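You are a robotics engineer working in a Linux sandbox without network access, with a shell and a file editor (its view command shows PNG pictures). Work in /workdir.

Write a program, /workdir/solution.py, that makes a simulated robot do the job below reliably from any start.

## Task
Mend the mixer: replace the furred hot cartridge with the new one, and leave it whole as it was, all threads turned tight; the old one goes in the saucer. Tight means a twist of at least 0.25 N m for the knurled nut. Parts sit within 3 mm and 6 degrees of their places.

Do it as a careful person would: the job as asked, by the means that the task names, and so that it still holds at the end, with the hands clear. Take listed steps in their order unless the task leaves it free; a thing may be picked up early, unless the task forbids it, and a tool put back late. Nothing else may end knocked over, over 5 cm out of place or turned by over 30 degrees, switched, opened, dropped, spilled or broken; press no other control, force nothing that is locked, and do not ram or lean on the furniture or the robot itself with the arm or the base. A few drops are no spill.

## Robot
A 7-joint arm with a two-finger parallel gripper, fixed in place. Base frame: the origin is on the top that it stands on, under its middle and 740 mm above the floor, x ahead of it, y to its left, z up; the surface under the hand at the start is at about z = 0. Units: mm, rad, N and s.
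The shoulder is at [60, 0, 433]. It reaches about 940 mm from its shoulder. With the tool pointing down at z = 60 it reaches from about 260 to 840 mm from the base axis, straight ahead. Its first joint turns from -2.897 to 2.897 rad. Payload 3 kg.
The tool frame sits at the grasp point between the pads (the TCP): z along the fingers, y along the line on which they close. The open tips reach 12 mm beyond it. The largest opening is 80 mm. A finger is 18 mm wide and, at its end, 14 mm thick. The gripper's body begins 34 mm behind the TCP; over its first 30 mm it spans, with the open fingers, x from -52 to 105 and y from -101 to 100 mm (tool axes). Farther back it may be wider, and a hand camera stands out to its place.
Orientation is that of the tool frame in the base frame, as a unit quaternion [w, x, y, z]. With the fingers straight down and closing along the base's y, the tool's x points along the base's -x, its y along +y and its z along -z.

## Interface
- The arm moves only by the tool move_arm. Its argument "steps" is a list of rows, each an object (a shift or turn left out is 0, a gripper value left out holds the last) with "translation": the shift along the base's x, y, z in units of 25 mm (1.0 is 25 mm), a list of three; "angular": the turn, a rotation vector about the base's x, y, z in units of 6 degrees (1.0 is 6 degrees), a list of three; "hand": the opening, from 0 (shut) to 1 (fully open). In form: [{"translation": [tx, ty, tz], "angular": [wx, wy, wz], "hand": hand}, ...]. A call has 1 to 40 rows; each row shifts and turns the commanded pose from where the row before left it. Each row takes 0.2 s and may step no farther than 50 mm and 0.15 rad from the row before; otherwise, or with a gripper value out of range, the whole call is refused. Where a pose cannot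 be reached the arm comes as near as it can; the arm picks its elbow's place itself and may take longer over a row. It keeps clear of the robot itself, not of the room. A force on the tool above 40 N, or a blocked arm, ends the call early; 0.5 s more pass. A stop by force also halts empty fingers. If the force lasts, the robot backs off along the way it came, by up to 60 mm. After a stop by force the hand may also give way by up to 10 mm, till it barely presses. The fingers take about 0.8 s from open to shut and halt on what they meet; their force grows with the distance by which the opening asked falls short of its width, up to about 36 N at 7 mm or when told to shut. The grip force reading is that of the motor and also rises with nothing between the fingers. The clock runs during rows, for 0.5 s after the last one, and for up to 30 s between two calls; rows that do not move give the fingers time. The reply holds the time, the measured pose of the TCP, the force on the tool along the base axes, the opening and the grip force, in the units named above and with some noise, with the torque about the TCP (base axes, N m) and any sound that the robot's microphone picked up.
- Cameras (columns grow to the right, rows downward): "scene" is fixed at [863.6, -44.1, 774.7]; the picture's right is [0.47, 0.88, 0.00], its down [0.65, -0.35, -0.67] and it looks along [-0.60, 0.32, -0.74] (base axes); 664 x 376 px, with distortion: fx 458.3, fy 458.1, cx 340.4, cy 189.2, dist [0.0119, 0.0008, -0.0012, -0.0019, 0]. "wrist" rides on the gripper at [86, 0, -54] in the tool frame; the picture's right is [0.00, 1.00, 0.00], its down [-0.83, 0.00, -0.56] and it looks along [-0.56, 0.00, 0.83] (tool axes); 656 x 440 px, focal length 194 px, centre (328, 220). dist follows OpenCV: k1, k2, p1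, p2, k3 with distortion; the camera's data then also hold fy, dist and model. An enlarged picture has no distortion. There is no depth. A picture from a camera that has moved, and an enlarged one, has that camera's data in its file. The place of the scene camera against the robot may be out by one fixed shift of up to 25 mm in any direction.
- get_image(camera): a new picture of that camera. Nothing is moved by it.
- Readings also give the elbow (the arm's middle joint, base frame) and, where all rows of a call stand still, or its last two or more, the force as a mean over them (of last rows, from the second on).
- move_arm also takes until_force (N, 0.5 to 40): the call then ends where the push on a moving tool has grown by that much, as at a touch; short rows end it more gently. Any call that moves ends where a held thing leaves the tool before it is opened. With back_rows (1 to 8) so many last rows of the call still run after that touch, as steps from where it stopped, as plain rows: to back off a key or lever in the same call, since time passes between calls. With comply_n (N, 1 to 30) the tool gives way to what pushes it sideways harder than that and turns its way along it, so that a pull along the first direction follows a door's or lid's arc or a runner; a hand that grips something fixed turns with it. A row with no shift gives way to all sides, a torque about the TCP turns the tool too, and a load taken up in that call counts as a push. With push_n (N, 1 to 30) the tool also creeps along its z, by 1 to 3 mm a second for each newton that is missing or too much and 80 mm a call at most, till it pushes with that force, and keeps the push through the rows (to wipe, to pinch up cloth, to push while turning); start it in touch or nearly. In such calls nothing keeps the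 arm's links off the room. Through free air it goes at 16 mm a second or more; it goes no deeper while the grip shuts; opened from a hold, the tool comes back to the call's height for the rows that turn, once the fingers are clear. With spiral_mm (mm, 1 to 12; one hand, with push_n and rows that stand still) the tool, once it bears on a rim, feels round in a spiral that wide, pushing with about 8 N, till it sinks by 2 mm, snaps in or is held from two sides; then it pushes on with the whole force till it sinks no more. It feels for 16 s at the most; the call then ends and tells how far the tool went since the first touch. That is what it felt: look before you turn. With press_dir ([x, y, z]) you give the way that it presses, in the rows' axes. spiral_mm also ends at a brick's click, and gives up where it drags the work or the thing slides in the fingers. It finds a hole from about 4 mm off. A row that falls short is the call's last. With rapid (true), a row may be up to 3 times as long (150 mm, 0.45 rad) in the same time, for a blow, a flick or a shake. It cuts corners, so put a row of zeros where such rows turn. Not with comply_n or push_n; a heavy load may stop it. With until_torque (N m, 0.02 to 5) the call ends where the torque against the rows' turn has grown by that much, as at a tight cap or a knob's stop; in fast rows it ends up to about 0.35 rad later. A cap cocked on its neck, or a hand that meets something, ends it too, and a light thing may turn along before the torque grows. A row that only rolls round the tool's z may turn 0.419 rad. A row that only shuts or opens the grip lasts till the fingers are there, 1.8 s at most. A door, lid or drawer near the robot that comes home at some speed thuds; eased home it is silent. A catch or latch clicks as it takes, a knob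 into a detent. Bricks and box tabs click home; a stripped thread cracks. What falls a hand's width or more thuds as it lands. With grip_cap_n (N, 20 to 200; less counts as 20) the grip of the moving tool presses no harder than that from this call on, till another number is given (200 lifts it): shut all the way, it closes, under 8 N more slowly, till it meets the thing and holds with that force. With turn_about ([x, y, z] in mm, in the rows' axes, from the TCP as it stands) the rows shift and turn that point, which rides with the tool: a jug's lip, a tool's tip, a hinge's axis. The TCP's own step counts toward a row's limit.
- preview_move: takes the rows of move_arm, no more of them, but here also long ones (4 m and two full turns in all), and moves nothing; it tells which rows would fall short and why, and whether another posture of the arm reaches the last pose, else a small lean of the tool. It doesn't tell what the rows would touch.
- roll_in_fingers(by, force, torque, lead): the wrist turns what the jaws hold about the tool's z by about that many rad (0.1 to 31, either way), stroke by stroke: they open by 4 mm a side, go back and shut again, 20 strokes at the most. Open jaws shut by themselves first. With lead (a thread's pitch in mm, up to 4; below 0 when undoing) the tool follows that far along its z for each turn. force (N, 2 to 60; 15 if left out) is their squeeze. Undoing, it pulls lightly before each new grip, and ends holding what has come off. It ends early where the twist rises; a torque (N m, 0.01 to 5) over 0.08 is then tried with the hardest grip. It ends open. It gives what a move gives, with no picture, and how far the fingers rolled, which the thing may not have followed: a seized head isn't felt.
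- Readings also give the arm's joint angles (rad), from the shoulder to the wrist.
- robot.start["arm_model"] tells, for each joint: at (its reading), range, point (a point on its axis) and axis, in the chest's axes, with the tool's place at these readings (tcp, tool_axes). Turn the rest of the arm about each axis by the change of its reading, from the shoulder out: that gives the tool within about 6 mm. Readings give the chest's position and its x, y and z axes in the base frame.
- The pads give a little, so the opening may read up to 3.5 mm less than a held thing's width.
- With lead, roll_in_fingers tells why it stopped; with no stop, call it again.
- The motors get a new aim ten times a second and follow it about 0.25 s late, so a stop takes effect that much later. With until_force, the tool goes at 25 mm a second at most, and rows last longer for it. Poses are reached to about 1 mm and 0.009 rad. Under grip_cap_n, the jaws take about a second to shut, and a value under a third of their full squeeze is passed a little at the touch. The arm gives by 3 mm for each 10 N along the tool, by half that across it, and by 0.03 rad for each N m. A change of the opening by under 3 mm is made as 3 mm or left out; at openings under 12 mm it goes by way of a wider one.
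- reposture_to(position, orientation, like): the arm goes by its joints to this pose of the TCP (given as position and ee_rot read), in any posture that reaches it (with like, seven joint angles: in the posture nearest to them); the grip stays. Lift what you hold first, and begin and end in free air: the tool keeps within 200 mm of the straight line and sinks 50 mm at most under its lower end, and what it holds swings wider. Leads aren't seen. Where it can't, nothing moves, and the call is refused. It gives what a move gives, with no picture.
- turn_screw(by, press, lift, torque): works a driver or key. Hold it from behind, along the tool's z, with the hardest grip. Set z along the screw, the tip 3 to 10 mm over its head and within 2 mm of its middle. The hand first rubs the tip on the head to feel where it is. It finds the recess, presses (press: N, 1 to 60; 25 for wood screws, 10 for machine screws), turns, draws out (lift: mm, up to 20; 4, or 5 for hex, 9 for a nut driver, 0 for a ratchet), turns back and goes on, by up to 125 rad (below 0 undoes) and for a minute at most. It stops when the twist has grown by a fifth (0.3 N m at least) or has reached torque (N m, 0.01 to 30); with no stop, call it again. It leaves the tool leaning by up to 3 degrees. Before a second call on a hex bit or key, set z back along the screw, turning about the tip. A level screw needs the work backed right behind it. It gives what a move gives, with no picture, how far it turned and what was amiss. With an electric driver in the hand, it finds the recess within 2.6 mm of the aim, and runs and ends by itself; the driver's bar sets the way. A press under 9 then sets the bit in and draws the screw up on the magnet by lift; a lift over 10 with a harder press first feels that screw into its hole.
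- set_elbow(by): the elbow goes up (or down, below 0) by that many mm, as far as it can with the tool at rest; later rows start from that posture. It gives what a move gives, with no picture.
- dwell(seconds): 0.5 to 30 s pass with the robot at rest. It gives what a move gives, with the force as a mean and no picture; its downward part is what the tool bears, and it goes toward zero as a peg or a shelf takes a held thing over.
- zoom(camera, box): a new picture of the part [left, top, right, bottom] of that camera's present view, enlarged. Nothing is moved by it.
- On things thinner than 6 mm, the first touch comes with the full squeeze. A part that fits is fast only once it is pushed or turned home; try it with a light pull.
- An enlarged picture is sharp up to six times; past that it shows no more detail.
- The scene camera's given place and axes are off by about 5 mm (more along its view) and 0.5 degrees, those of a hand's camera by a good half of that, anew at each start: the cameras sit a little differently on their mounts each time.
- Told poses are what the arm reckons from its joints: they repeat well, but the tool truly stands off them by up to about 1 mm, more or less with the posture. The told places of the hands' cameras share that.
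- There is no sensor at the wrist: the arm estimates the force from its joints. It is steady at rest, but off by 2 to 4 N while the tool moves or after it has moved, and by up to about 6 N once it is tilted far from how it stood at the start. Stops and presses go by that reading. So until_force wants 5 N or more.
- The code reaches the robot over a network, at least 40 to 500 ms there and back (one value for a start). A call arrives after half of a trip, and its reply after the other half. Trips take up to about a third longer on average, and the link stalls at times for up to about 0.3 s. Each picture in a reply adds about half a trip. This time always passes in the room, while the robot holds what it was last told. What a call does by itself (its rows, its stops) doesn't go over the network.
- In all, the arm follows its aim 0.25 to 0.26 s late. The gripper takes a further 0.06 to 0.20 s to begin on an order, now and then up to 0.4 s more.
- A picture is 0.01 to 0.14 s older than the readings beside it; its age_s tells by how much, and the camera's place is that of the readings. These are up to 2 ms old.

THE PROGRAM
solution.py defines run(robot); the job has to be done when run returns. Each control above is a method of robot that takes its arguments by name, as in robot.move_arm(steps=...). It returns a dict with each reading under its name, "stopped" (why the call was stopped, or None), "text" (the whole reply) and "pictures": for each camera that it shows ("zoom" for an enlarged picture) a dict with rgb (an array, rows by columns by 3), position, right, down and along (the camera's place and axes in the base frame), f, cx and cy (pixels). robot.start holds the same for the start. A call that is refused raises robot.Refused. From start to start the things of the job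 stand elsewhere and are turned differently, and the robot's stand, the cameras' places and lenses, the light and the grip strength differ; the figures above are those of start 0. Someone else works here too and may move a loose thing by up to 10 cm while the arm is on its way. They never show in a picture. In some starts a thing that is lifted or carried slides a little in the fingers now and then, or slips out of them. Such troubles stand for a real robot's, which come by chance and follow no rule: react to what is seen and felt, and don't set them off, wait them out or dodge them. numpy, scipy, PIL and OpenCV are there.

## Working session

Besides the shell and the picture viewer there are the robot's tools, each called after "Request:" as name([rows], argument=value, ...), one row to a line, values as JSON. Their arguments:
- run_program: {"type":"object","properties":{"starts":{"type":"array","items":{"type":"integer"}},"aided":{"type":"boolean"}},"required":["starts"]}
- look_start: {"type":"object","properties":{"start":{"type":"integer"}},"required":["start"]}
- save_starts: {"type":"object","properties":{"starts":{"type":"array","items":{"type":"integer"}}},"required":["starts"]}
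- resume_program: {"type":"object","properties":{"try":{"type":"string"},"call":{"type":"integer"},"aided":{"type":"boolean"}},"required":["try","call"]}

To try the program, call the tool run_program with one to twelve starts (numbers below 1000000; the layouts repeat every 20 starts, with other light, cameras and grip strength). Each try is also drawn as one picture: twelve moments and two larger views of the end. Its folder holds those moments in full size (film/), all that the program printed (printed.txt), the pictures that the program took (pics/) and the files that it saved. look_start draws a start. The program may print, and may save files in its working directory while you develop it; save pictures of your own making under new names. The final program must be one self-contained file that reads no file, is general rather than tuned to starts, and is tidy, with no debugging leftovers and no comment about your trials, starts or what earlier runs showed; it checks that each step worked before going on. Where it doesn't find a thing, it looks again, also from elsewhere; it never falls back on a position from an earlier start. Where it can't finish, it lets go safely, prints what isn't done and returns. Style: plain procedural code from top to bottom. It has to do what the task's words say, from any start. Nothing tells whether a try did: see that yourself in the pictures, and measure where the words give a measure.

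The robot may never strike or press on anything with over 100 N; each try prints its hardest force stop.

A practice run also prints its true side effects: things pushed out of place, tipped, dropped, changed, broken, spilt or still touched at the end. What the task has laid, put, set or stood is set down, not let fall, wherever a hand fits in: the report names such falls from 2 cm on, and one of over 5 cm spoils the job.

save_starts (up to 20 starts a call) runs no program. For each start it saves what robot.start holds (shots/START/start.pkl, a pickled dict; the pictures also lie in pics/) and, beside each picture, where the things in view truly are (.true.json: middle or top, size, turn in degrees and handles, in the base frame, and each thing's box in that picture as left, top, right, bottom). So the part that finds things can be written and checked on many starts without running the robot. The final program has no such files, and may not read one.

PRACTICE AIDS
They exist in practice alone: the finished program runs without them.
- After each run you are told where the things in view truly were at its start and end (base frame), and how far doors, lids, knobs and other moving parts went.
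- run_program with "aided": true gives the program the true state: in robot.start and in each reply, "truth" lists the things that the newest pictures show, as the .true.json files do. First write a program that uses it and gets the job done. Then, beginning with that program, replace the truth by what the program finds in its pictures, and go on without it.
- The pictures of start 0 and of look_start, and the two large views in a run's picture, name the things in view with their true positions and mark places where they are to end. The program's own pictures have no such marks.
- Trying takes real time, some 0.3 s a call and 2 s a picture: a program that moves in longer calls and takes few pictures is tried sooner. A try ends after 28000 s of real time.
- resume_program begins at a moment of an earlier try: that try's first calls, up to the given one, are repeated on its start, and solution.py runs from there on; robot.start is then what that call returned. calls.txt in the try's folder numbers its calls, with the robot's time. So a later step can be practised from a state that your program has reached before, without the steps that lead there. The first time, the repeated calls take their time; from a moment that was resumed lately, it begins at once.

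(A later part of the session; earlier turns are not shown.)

```bash
cd /workdir; ls; wc -l src/*.py
```

```text
__pycache__
build.sh
final.py
pics
runs
shots
solution.py
src
start0
tmp
  127 src/a_head.py
  256 src/aided_main.py
   38 src/aided_vision.py
  203 src/b_motion.py
  146 src/c_vision.py
  186 src/d_survey.py
   80 src/dev.py
  351 src/e_steps.py
 1387 total
```

```bash
cd /workdir; cat src/a_head.py src/b_motion.py
```

```text
"""Replace the hot cartridge of the mixer tap. Units: mm, degrees, N."""
from types import SimpleNamespace

import cv2
import numpy as np
from scipy.optimize import least_squares
from scipy.spatial.transform import Rotation

UP = np.array([0.0, 0.0, 1.0])
SHOULDER = np.array([60.0, 0.0])
STAND = (np.array([-195, -140]), np.array([153, 207]))
STAND_TOP = 100
MAP_CELL = 5
MAP_HALF = 1000

# The mixer, measured from the foot of its hot valve: x toward the cold valve, y along the spout.
BOARD = (np.array([-45, -55]), np.array([195, 55]))
BOARD_TOP = 35
LABEL_SIZE = (49.3, 18.0)
MARKS = (("red", (0, -41, 35)), ("red", (0, 0, 134)), ("blue", (150, -41, 35)), ("blue", (150, 0, 134)))
SOCKET_TOP = 80
STEM_TOP = 122
NUT_PITCH = 1.45

TRAY_FLOOR = 4
SAUCER_FLOOR = 5


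def ring(radius, height, count=24):
    angles = np.linspace(0, 2 * np.pi, count, endpoint=False)
    return np.c_[radius * np.cos(angles), radius * np.sin(angles), np.full(count, height)]


def drum(radius, low, high):
    return radius, low * UP, high * UP


ARMS = [(radius, start, end) for radius, near, far in ((4, 13, 20), (6, 23, 27.5))
        for start, end in zip(ring(near, 14.8, 4), ring(far, 14.8, 4))]
ARM_BACKS = np.vstack([ring(distance, 18, 4) for distance in (17, 20, 23, 26)])
CARTRIDGE = [drum(12, 0, 27), drum(4.4, 27, 58.5)]

# seat: height of the foot when fitted; grip: TCP above the foot; width: between the pads;
# drums: the cylinders that give the outline; face: points that have the part's colour.
BUTTON = SimpleNamespace(name="index button", radius=9.5, height=13, seat=123, grip=14.8, width=19,
                         drums=[drum(9.5, 0, 10.3)], colour="red", face=ring(6, 13))
HEAD = SimpleNamespace(name="cross head", radius=29, height=24, seat=100, grip=13.5, width=58,
                       drums=[drum(12.2, 15, 24), drum(6.2, 24, 24), *ARMS], colour="pale",
                       face=np.vstack([ring(9.5, 24, 12), ARM_BACKS]))
SHROUD = SimpleNamespace(name="shroud", radius=25, height=42, seat=58, grip=34, width=50,
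                         drums=[drum(24.6, 0, 37.8), drum(6, 42, 42)], colour="pale", face=ring(13, 42))
NUT = SimpleNamespace(name="knurled nut", radius=20.5, height=24, seat=69, grip=21.5, width=41,
                      drums=[drum(20.5, 0, 22.2), drum(6.9, 24, 24)], colour="brass", face=ring(14, 24))
OLD = SimpleNamespace(name="old cartridge", radius=12, height=60, seat=62, grip=54, width=9,
                      drums=CARTRIDGE, colour="green", face=ring(9, 27))
NEW = SimpleNamespace(name="new cartridge", radius=12, height=60, seat=62, grip=56, width=9,
                      drums=CARTRIDGE, colour="brass", face=ring(9, 27))
SAUCER = SimpleNamespace(name="saucer", radius=70, height=24,
                         drums=[drum(70, 23, 23)], colour="red", face=ring(55, 12))


class Trouble(Exception):
    """A step that could not be done."""


# ---------------------------------------------------------------- geometry

def spin(yaw):
    return Rotation.from_euler("z", yaw, degrees=True).as_matrix()


def unit(vector):
    return vector / (np.linalg.norm(vector) + 1e-9)


def azimuth(point):
    return np.degrees(np.arctan2(point[1] - SHOULDER[1], point[0] - SHOULDER[0]))


def reach(point):
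    return np.linalg.norm(np.asarray(point)[:2] - SHOULDER)


def polar(distance, angle):
    return SHOULDER + distance * spin(angle)[:2, 0]


def wrap(angle, period=360.0):
    return (angle + period / 2) % period - period / 2


def square(half, step):
    """Level shifts that fill a square."""
    ticks = np.arange(-half, half + step / 2, step)
    return np.array([(x, y, 0.0) for y in ticks for x in ticks])


def box_distance(points, low, high):
    outside = np.maximum(low - points, points - high)
    return np.linalg.norm(np.maximum(outside, 0), axis=-1) + np.minimum(outside.max(axis=-1), 0)


def tool_axes(yaw, lean=(0.0, 0.0)):
    """Fingers down, turned by yaw; lean is the horizontal way, in degrees, that they point."""
    tilt = Rotation.from_rotvec([lean[1], -lean[0], 0.0], degrees=True).as_matrix()
    return tilt @ spin(yaw) @ np.diag([-1.0, 1.0, -1.0])


def on_mixer(job, point):
    return np.array([*job.hot, 0.0]) + spin(job.mixer_yaw) @ point


def from_mixer(job, points):
    return (points[..., :2] - job.hot) @ spin(job.mixer_yaw)[:2, :2]


def placed(part, foot, axes):
    """Where a loose part is: the middle of its foot and its axes."""
    return SimpleNamespace(part=part, foot=np.asarray(foot, float), axes=axes)


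def middle_of(place):
    return place.foot + place.axes[:, 2] * place.part.height / 2


def yaw_of(axes):
    return np.degrees(np.arctan2(-axes[0, 1], axes[1, 1]))


# ---------------------------------------------------------------- moving

def note_reply(job, reply):
    job.reply = reply
    job.tcp = np.array(reply["position"], float)
    job.axes = Rotation.from_quat(np.roll(reply["ee_rot"], -1)).as_matrix()
    job.sounds += [line for line in reply["text"].splitlines() if line.startswith("heard")]
    return reply


def aim_here(job):
    """Take the measured pose as the commanded one, as the robot does after a stop."""
    job.aim, job.aim_axes = job.tcp, job.axes
    facing = azimuth(job.tcp) - np.degrees(job.reply["joint angles"][6])
    job.yaw = facing + wrap(yaw_of(job.axes) - facing)


def unfolded(position):
    """The nearest place outward to which the arm can fold with the fingers down."""
    least = 88 + np.sqrt(max(215 ** 2 - (position[2] - 226) ** 2, 0))
    return np.array([*polar(max(reach(position), least), azimuth(position)), position[2]])


def rows_for(job, poses):
    rows = []
    for (before, before_axes), (position, axes) in zip([(job.aim, job.aim_axes), *poses], poses):
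        turn = Rotation.from_matrix(axes @ before_axes.T).as_rotvec(degrees=True)
        rows.append({"translation": ((position - before) / 25).tolist(), "angular": (turn / 6).tolist()})
    return rows


def between(start, end, step):
    """Poses in a straight line from one (position, axes) to another."""
    shift, turn = end[0] - start[0], Rotation.from_matrix(end[1] @ start[1].T).as_rotvec()
    count = int(max(np.linalg.norm(shift) / step, np.linalg.norm(turn) / 0.14)) + 1
    return [(unfolded(start[0] + shift * share), Rotation.from_rotvec(turn * share).as_matrix() @ start[1])
            for share in np.arange(1, count + 1) / count]


def follow(job, poses, opening=None, rest=0, **limits):
    """Run the tool through (position, axes) poses; returns why it stopped early, or None."""
    rows = rows_for(job, poses) + [{} for _ in range(rest)]
    if poses:
        job.aim, job.aim_axes = poses[-1]
    if opening is not None:
        rows[0]["hand"] = min(opening, 80) / 80
    for first in range(0, len(rows), 40):
        stopped = note_reply(job, job.robot.move_arm(steps=rows[first:first + 40], **limits))["stopped"]
        reached = poses[min(first + 39, len(poses) - 1)][0] if poses else job.tcp
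        if not stopped and "out of reach" in job.reply["text"] and np.linalg.norm(job.tcp - reached) > 4:
            stopped = "out of reach"
        if stopped:
            break
    if stopped or "push_n" in limits:
        aim_here(job)
    elif np.linalg.norm(job.tcp - job.aim) < 2 and abs(job.reply["wrist_force"][2]) < 4:
        job.aim = job.aim + 0.3 * (job.tcp - job.aim)
    return stopped


def move(job, position, yaw=None, lean=(0.0, 0.0), step=25.0, **options):
    """Straight move."""
    job.yaw = job.yaw if yaw is None else yaw
    end = (np.asarray(position, float), tool_axes(job.yaw, lean))
    return follow(job, between((job.aim, job.aim_axes), end, step), **options)


def set_opening(job, opening):
    note_reply(job, job.robot.move_arm(steps=[{"hand": min(opening, 80) / 80}]))


def holds(job, part):
    return part.width - 3.5 < job.reply["opening"] < part.width + 1.5


# ---------------------------------------------------------------- keeping clear

def patch(xs, ys, z):
    return [(x, y, z) for x in xs for y in ys]


def hand_points(position, axes, opening, part=None):
    """Points on the underside of the hand and of what it holds."""
    sides = np.array([-1, 1])
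    points = patch((-9, 9), np.outer(sides, opening / 2 + np.array([0, 14])).ravel(), 12)
    points += patch((-11, 11), sides * (opening / 2 + 27), -14)
    points += patch((-30, 0, 30), np.linspace(-101, 101, 11), -34)
    points += patch((50, 70, 88, 105), (-18, 0, 18), -44)
    points += patch((-52,), (-17, 0, 17), -46)
    points += list(ring(45, -103, 12))
    if part:
        points += list(ring(part.radius, part.grip, 8))
    return position + np.array(points) @ axes.T


def wrist_points(position):
    """Points on the underside of the wrist, which bulges out to the arm's left."""
    return position + np.array(patch((-135, -105, -75, -45), (-52, -22, 8, 38, 68, 98, 128), 157)) @ spin(azimuth(position)).T


def map_value(grid, flat):
    cells = np.clip(np.rint((flat + MAP_HALF) / MAP_CELL).astype(int), 0, len(grid) - 1)
    return grid[cells[..., 1], cells[..., 0]]


def solids(job, points, skip):
    """For the stand, the room, the mixer and each loose thing: how far the points are beside it, and its top."""
    flat = points[..., :2]
    found = [(box_distance(flat, *STAND), STAND_TOP)]
    if job.room is not None:
        local = from_mixer(job, points)
        found += [(map_value(job.room, flat), 270),
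                  (box_distance(local, *BOARD), BOARD_TOP),
                  (box_distance(local, np.array([0, 0]), np.array([150, 0])) - 27, 60),
                  (np.linalg.norm(local, axis=-1) - 29, job.stack_top),
                  (np.linalg.norm(local - [150, 0], axis=-1) - 29, 136),
                  (box_distance(local, np.array([75, 0]), np.array([75, 92])) - 11, 248)]
    for place in job.places.values():
        if place.part is not skip:
            part, middle = place.part, middle_of(place)
            radius = part.radius if place.axes[2, 2] > 0.9 else np.hypot(part.radius, part.height / 2)
            found.append((np.linalg.norm(flat - middle[:2], axis=-1) - radius, middle[2] + max(part.height / 2, min(radius, middle[2]))))
    return found


def clearance(job, points, skip=None):
    return np.min([np.maximum(beside, points[..., 2] - top) for beside, top in solids(job, points, skip)], axis=0)


def lift_needed(job, bodies, skip):
    """How far each set of points must rise to pass over all that is in its way."""
    return np.max([np.where(beside < 10, top + 16 - bodies[..., 2], 0) for beside, top in solids(job, bodies, skip)], axis=(0, 2))


def best_yaw(job, position, opening, wanted, step=5, lean=(0.0, 0.0), skip=None):
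    """The yaw near the wanted one that keeps the hand clear at this place, and its clearance."""
    yaws = wanted + np.arange(-360, 360, step)
    yaws = yaws[np.abs(yaws - azimuth(position)) < 108]
    bodies = np.array([hand_points(position, tool_axes(yaw, lean), opening) for yaw in yaws])
    gaps = clearance(job, bodies, skip).min(axis=1)
    best = np.argmax(np.minimum(gaps, 15) - 0.03 * np.abs(yaws - wanted))
    return yaws[best], gaps[best]


def tracks(job, position, yaw, opening, part):
    """Ways to a pose, round the shoulder and as low as is clear; the handiest first."""
    start = job.aim
    swing, stretch = wrap(azimuth(position) - azimuth(start)), reach(position) - reach(start)
    length = np.hypot(np.radians(swing) * max(reach(start), reach(position)), stretch)
    options = []
    for bulge in (0, -0.3 * length, 0.3 * length):
        for begin, end in ((0, 1), (0, 0.5), (0.5, 1)):
            count = max((length + 3 * abs(bulge)) / 30, abs(yaw - job.yaw) / 7 / (end - begin))
            shares = np.linspace(0, 1, int(count) + 2)
            reaches = reach(start) + shares * stretch + bulge * np.sin(np.pi * shares)
            reaches[1:-1] = np.clip(reaches[1:-1], min(reach(position), reach(start), 330), 760)
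            places = [np.array([*polar(distance, azimuth(start) + share * swing), 0.0]) for share, distance in zip(shares, reaches)]
            turns = [tool_axes(turn) for turn in np.interp(shares, (begin, end), (job.yaw, yaw))]
            bodies = np.array([np.vstack([hand_points(place, axes, opening, part), wrist_points(place)]) for place, axes in zip(places, turns)])
            needed = np.maximum(lift_needed(job, bodies, part), (55 + (part.grip if part else 12)) * (length > 30))
            needed = np.r_[start[2], np.maximum(needed[:-1], needed[1:]), position[2]]
            heights = np.minimum(np.maximum.accumulate(needed), np.maximum.accumulate(needed[::-1])[::-1])
            corners = [(place + z * UP, axes) for place, axes, z in zip(places, turns, np.maximum(heights[:-1], heights[1:]))]
            options.append((heights.max() + 0.5 * heights.mean() + 3 * len(corners), [*corners, (position, turns[-1])]))
    return [corners for _, corners in sorted(options, key=lambda option: option[0])]


def in_reach(job, corners):
    corners = [(unfolded(position), axes) for position, axes in corners]
    if len(corners) > 40:
        corners = [corners[index] for index in np.linspace(0, len(corners) - 1, 40).astype(int)]
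    return "would fall short" not in job.robot.preview_move(steps=rows_for(job, corners))


def travel(job, position, yaw, opening=None, part=None):
    """Go to a pose clear of all that is known; returns why it stopped early, or None."""
    position = np.asarray(position, float)
    if part is None and abs(job.reply["joint angles"][2]) > 1.2 and np.linalg.norm(position[:2] - job.aim[:2]) > 120:
        unwind(job)
    return go_round(job, position, yaw, opening, part)


def go_round(job, position, yaw, opening=None, part=None):
    options = tracks(job, position, yaw, max(job.reply["opening"], opening or 0), part)
    corners = next((corners for corners in options if in_reach(job, corners)), options[0])
    poses = [pose for start, end in zip([(job.aim, job.aim_axes), *corners], corners) for pose in between(start, end, 33)]
    job.yaw = yaw
    return follow(job, poses, opening)


def unwind(job):
    """High in free air, bring the elbow back over the line from the shoulder to the hand."""
    facing = np.clip(azimuth(job.aim), -80, 80)
    if go_round(job, np.array([*polar(450, facing), 440]), facing):
        return
    try:
        note_reply(job, job.robot.reposture_to(position=job.reply["position"], orientation=job.reply["ee_rot"],
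                                               like=[np.radians(facing), -0.2, 0.0, 2.3, 0.0, 1.0, 0.0]))
        aim_here(job)
    except job.robot.Refused as refusal:
        print("The elbow stays where it is:", refusal)
```

```bash
cd /workdir; cat src/c_vision.py src/d_survey.py
```

```text
# ---------------------------------------------------------------- pictures

def prepared(picture, mount):
    """A wrist picture with its colour masks, and with the camera where it truly sits."""
    tones = np.log(cv2.GaussianBlur(picture["rgb"].astype(np.float32), (0, 0), 0.8) + 10)
    warm, yellow = tones[..., 0] - tones[..., 1], tones[..., 1] - tones[..., 2]
    colours = {"red": (warm > 0.3) & (warm - yellow > 0.3),
               "blue": warm + yellow < -0.35,
               "brass": (yellow > 0.56) & (warm > 0) & (warm < 0.6),
               "green": (warm < -0.03) & (yellow > 0.1),
               "pale": (np.abs(warm) < 0.15) & (np.abs(yellow + 0.04) < 0.17) & (tones[..., 1] > 4),
               "wood": (warm > 0.04) & (warm < 0.33) & (yellow > 0.16) & (yellow < 0.5)}
    view = SimpleNamespace(told=picture, tones=tones, colours={name: mask.astype(np.float32) for name, mask in colours.items()})
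    return mounted(view, mount)


def mounted(view, mount):
    told = np.array([view.told["right"], view.told["down"], view.told["along"]]).T
    view.eye = view.told["position"] + told @ mount[:3]
    view.axes = told @ Rotation.from_rotvec(mount[3:], degrees=True).as_matrix()
    return view


def project(view, points):
    local = (points - view.eye) @ view.axes
    return view.told["f"] * local[..., :2] / np.maximum(local[..., 2:], 1e-3) + [view.told["cx"], view.told["cy"]]


def unproject(view, pixel, height):
    ray = view.axes @ [pixel[0] - view.told["cx"], pixel[1] - view.told["cy"], view.told["f"]]
    return view.eye + ray * (height - view.eye[2]) / min(ray[2], -1e-3)


def sample(view, layer, points):
    """A layer of the picture at a two-dimensional array of points."""
    return cv2.remap(layer, (project(view, points) - 0.5).astype(np.float32), None, cv2.INTER_LINEAR,
                     borderMode=cv2.BORDER_REPLICATE if layer.ndim == 3 else cv2.BORDER_CONSTANT)


def look(job):
    return prepared(job.robot.get_image(camera="wrist")["pictures"]["wrist"], job.mount)


def look_at(job, point, half):
    """An enlarged picture of what lies within half of the point."""
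    lens = job.lens
    local = (job.axes.T @ (point - job.tcp) - lens.eye) @ lens.axes
    size = np.array(lens.told["rgb"].shape[1::-1])
    middle = np.clip(project(lens, job.axes.T @ (point - job.tcp)), 0, size)
    span = np.minimum(half * lens.told["f"] / max(local[2], 20) * size / size[1], size / 2)
    middle = np.clip(middle, span, size - span)
    box = [float(edge) for edge in (*(middle - span), *(middle + span))]
    return prepared(job.robot.zoom(camera="wrist", box=box)["pictures"]["zoom"], job.mount)


def blobs(view, colour, height):
    """The middle and the area of each patch of a colour, taken to lie at this height."""
    count, _, stats, middles = cv2.connectedComponentsWithStats(view.colours[colour].astype(np.uint8))
    found = []
    for pixels, middle in zip(stats[1:count, cv2.CC_STAT_AREA], middles[1:] + 0.5):
        here, right, below = (unproject(view, middle + step, height) for step in ((0, 0), (1, 0), (0, 1)))
        if pixels >= 4 and reach(here) < 1100:
            found.append((here, pixels * np.linalg.norm(np.cross(right - here, below - here))))
    return found


# ---------------------------------------------------------------- matching outlines

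def outline(part, axes, toward):
    """Points on the edges that a part shows from a direction, each with the way across and along its edge."""
    edges = []
    for radius, start, end in part.drums:
        start, end = axes @ start, axes @ end
        axis = unit(end - start) if np.any(end != start) else axes[:, 2]
        if axis @ toward < 0 and np.any(end != start):
            start, end, axis = end, start, -axis
        side = unit(np.cross(axis, toward + 1e-3))
        front = np.cross(side, axis)
        count = int(np.clip(2.5 * radius, 12, 48)) if np.any(end != start) else 36
        for x, y, _ in ring(1, 0, count):
            across = x * side + y * front
            if axis @ toward > 0.2:
                edges.append((end + radius * across, across, np.cross(axis, across)))
            if y > 0.1 and np.linalg.norm(end - start) > 10:
                edges.append((start + radius * across, across, np.cross(axis, across)))
        length = np.linalg.norm(end - start) * (front @ toward)
        for share in np.linspace(0.1, 0.9, int(length / 2)):
            edges += [(start + share * (end - start) + sign * radius * side, sign * side, axis) for sign in (-1, 1)]
    return np.array(edges).transpose(1, 0, 2)


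def edge_scores(view, edges, places, width):
    """How clearly the edges show, from 0 to 1, with their origin at each of the places."""
    points, across, along = edges
    points = places[:, None] + points

    def contrast(way):
        return np.linalg.norm(sample(view, view.tones, points + width * way) - sample(view, view.tones, points - width * way), axis=-1)
    strength = np.maximum(contrast(across) - contrast(along), 0)
    return np.mean(strength / (strength + 0.15), axis=1)


def best_place(view, edges, start, half, finest=0.15):
    """The place on the level of start, within half of it, at which the edges show best, and how well."""
    step = half / 8
    while True:
        places = start + square(half, step)
        scores = edge_scores(view, edges, places, max(0.8 * step, 1.5 * np.linalg.norm(start - view.eye) / view.told["f"]))
        start = places[np.argmax(scores)]
        if step <= finest:
            return start, scores.max()
        half, step = 1.5 * step, step * 0.375


def match(view, part, foot, axes, half):
    """The foot of a part near the given one, the clearness of its edges and the share of its colour."""
    middle = foot + axes[:, 2] * part.height / 2
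    foot, score = best_place(view, outline(part, axes, unit(view.eye - middle)), foot, half)
    return foot, score, sample(view, view.colours[part.colour], foot + part.face[None] @ axes.T).mean()


def label_edges(yaw):
    edges = []
    for long, short in ((0, 1), (1, 0)):
        along, across = np.eye(3)[long], np.eye(3)[short]
        edges += [(share * LABEL_SIZE[long] * along + sign * LABEL_SIZE[short] / 2 * across, sign * across, along)
                  for share in np.linspace(-0.45, 0.45, 16) for sign in (-1, 1)]
    return (np.array(edges) @ spin(yaw).T).transpose(1, 0, 2)


def match_label(view, middle, yaw, half):
    """The middle and the turn of the HOT label near the given ones, and the clearness of its edges."""
    for turns in ((-6, -3, 0, 3, 6), (-2, -1, 0, 1, 2), (-0.6, -0.3, 0, 0.3, 0.6)):
        fits = [(*best_place(view, label_edges(yaw + turn), middle, half), yaw + turn) for turn in turns]
        middle, score, yaw = max(fits, key=lambda fit: fit[1])
        half = 1.0
    return middle, yaw, score


def best_match(view, part, feet, attitudes, half):
    """The clearest of the given guesses as a place, or None where the part does not show."""
    fits = [(*match(view, part, foot, axes, half), axes) for foot, axes in zip(feet, attitudes)]
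    foot, score, share, axes = max(fits, key=lambda fit: fit[1] + 0.4 * fit[2])
    return placed(part, foot, axes) if score > 0.33 and share > 0.45 else None


# ---------------------------------------------------------------- finding things

def overview(job, facing, part=None):
    """A picture of the bench from high up, without the hand."""
    facing = np.clip(facing, -100, 105)
    travel(job, [*polar(370, facing), 480], facing, None if part else 80, part)
    view = look(job)
    for mask in view.colours.values():
        mask[272:] = 0
    return view


def spot_mixer(view):
    """The hot valve's place and the mixer's turn by its red and blue marks, or None."""
    yaws = np.arange(-180, 180, 2)
    turns = np.array([spin(yaw) for yaw in yaws])
    best = (2.1, None)
    for _, anchor in MARKS[2:]:
        for place in [place for place, area in blobs(view, "blue", anchor[2]) if area < 2500]:
            origins = place - turns @ anchor
            scores = sum(sign * sample(view, view.colours[colour], origins[:, None] + (mark + ring(radius, 0, 8)) @ turns.transpose(0, 2, 1)).mean(axis=1)
                         for colour, mark in MARKS for sign, radius in ((1, 5), (-1, 32)))
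            if scores.max() > best[0]:
                best = (scores.max(), (origins[np.argmax(scores), :2], yaws[np.argmax(scores)]))
    return best[1]


def track_mixer(job, half=6):
    """Bring the mixer's place up to date by its HOT label; False if that is not where it was."""
    middle = on_mixer(job, job.label)
    view = look_at(job, middle, 35 + half)
    middle, yaw, score = match_label(view, middle, job.mixer_yaw, half)
    if score < 0.45 or sample(view, view.colours["red"], middle + ring(7.5, 0)[None]).mean() < 0.3:
        return False
    job.mixer_yaw, job.hot = yaw, (middle - spin(yaw) @ job.label)[:2]
    return True


def find_mixer(job, first, part=None):
    for turn in (0, 35, -35, 70, -70, -110):
        found = spot_mixer(overview(job, first + turn, part))
        if found:
            job.hot, job.mixer_yaw = found[0], azimuth(found[0]) + wrap(found[1] - azimuth(found[0]))
            travel(job, [*job.hot, 380], np.clip(job.mixer_yaw, azimuth(job.hot) - 108, azimuth(job.hot) + 108), part=part)
            if track_mixer(job, 16):
                return
    raise Trouble("the mixer is not to be seen")


def map_bench(job, views):
    """Two maps: how far each place is from the end of bare wood, and from tall things."""
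    ticks = np.arange(-MAP_HALF, MAP_HALF + 1, MAP_CELL, dtype=float)
    grid = np.dstack([*np.meshgrid(ticks, ticks), np.zeros((len(ticks), len(ticks)))])

    def seen(layer):
        return np.any([sample(view, layer(view), grid) > 0.5 for view in views], axis=0)

    def bright(view):
        return view.colours["pale"] * (view.tones[..., 1] > np.median(view.tones[..., 1][view.colours["wood"] > 0]))

    def distances(free):
        return MAP_CELL * cv2.distanceTransform(free.astype(np.uint8), cv2.DIST_L2, 5)
    wood = cv2.morphologyEx(seen(lambda view: view.colours["wood"]).astype(np.uint8), cv2.MORPH_CLOSE, np.ones((3, 3)))
    low = seen(lambda view: view.colours["wood"] + view.colours["blue"] + view.colours["red"])
    tall = seen(bright) & ~low & (box_distance(from_mixer(job, grid), *BOARD) > 40) & (box_distance(grid[..., :2], *STAND) > 40)
    tall = cv2.morphologyEx(tall.astype(np.uint8), cv2.MORPH_OPEN, np.ones((6, 6)))
    job.bench, job.room = distances(wood), distances(tall == 0) - 10


def spot_saucer(view):
    patches = [(area, place) for place, area in blobs(view, "red", 12) if 4000 < area < 25000]
    if not patches:
        return None
    foot = max(patches, key=lambda found: found[0])[1] * [1, 1, 0]
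    return best_match(view, SAUCER, [foot], [np.eye(3)], 40)


def spot_cartridge(view):
    """The new cartridge: a small patch of brass with the tray or bare wood all round it."""
    best = (0.6, None)
    for place, area in blobs(view, "brass", 30):
        around = place * [1, 1, 0] + ring(50, TRAY_FLOOR)[None]
        score = sample(view, view.colours["blue"] + 0.7 * view.colours["wood"], around).mean()
        if 120 < area < 2000 and reach(place) < 750 and score > best[0]:
            best = (score, placed(NEW, [*place[:2], TRAY_FLOOR], spin(azimuth(place))))
    return best[1]


def survey(job):
    """Find the mixer, the saucer and the new cartridge, and map the bench."""
    move(job, [*job.aim[:2], max(job.aim[2], 400)])
    find_mixer(job, azimuth(job.tcp))
    views = []
    for turn in (-40, 0, 40, 80, -80):
        if len(views) < 3 or len(job.places) < 2:
            views.append(overview(job, azimuth(job.hot) + turn))
            for place in (spot_saucer(views[-1]), spot_cartridge(views[-1])):
                if place:
                    job.places.setdefault(place.part.name, place)
    for part in (SAUCER, NEW):
        if part.name not in job.places:
            raise Trouble(f"the {part.name} is not to be seen")
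    map_bench(job, views)


def roll_range(job):
    """How far the hand can turn either way over the hot valve, short of the spout and of its last joint's end."""
    return max(-35, azimuth(job.hot) - 112 - job.mixer_yaw), 42


def calibrate(job):
    """Find how the camera truly sits, from the red button and the HOT label seen at several turns and heights."""
    low, high = roll_range(job)
    rounds = []
    for height, rolls in ((245, (130, 85, 40, 0)), (165, (low, high, 0))):
        go_over_valve(job, height)
        rounds.append([])
        for roll in rolls:
            move(job, job.aim, min(job.mixer_yaw + roll, azimuth(job.hot) + 190))
            rounds[-1].append((look_at(job, np.array([*job.hot, 130]), 24), look_at(job, on_mixer(job, job.label), 42)))
        for half in (12, 6):
            fit_mount(job, rounds, half)


def fit_mount(job, rounds, half):
    """Shift and turn the camera so that each mark is seen at one place throughout a round of pictures."""
    buttons, labels, yaws = [], [], []
    for shots in rounds:
        fits = [(view, best_match(mounted(view, job.mount), BUTTON, [np.array([*job.hot, BUTTON.seat])], [np.eye(3)], half)) for view, _ in shots]
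        buttons.append([(view, project(view, fit.foot + 10 * UP), BUTTON.seat + 10) for view, fit in fits if fit])
        fits = [(view, *match_label(mounted(view, job.mount), on_mixer(job, job.label), job.mixer_yaw, half)) for _, view in shots]
        labels.append([(view, project(view, middle), BOARD_TOP) for view, middle, _, score in fits if score > 0.5])
        yaws += [yaw for _, _, yaw, score in fits if score > 0.5]
    if min(len(sights) for sights in buttons + labels) < 2:
        raise Trouble("the hot valve is not to be seen clearly")

    def spots(mount, sights):
        return np.array([unproject(mounted(view, mount), pixel, height)[:2] for view, pixel, height in sights])

    def misfit(mount):
        found = [spots(mount, sights) for sights in buttons + labels]
        return np.r_[np.concatenate([(group - group.mean(axis=0)).ravel() for group in found]) / 0.2, mount[:3] / 2.5, mount[3:] / 0.25]
    job.mount = least_squares(misfit, job.mount, loss="soft_l1").x
    job.hot, job.mixer_yaw = spots(job.mount, buttons[-1]).mean(axis=0), np.median(yaws)
    job.label = np.array([*from_mixer(job, spots(job.mount, labels[-1]).mean(axis=0)), BOARD_TOP])


def floor_at(job, point):
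    """The height of what a loose part would rest on here."""
    if box_distance(from_mixer(job, point), *BOARD) < 0:
        return BOARD_TOP
    if np.linalg.norm(point[:2] - job.places[SAUCER.name].foot[:2]) < 60:
        return SAUCER_FLOOR
    return 0 if map_value(job.bench, point[:2]) > 0 else TRAY_FLOOR


def turned_match(view, part, foot, half):
    """An upright part near this foot; the cross head with its turn."""
    if part is not HEAD:
        return best_match(view, part, [foot], [spin(azimuth(foot))], half)
    yaws = azimuth(foot) + np.arange(-45, 45, 10)
    place = best_match(view, part, [foot] * len(yaws), [spin(yaw) for yaw in yaws], half)
    if place:
        yaws = yaw_of(place.axes) + np.arange(-8, 9, 2)
        place = best_match(view, part, [place.foot] * len(yaws), [spin(yaw) for yaw in yaws], 2)
    return place


def search(job, part, near):
    """Look all round a place for a part that has been moved or has fallen."""
    job.places.pop(part.name, None)
    for shift in ((0, 0), (-40, 130), (-40, -130), (150, 0), (-130, 0), (0, 300), (0, -300), (300, 0)):
        spot = near[:2] + spin(azimuth(near))[:2, :2] @ shift
        spot = polar(np.clip(reach(spot), 320, 740), np.clip(azimuth(spot), -100, 112))
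        travel(job, [*spot, 300], azimuth(spot), 80)
        view = look_at(job, np.array([*spot, 0.0]), 170)
        patches = [place for place, area in blobs(view, part.colour, part.height * 0.7) if 40 < area < 5000]
        for middle in sorted(patches, key=lambda place: np.linalg.norm(place[:2] - near[:2]))[:12]:
            foot = np.array([*middle[:2], floor_at(job, middle)])
            place = turned_match(view, part, foot, 16)
            if place and clearance(job, place.foot + (part.height + 1) * UP) > 0:
                job.places[part.name] = place
                return
    raise Trouble(f"the {part.name} is lost")
```

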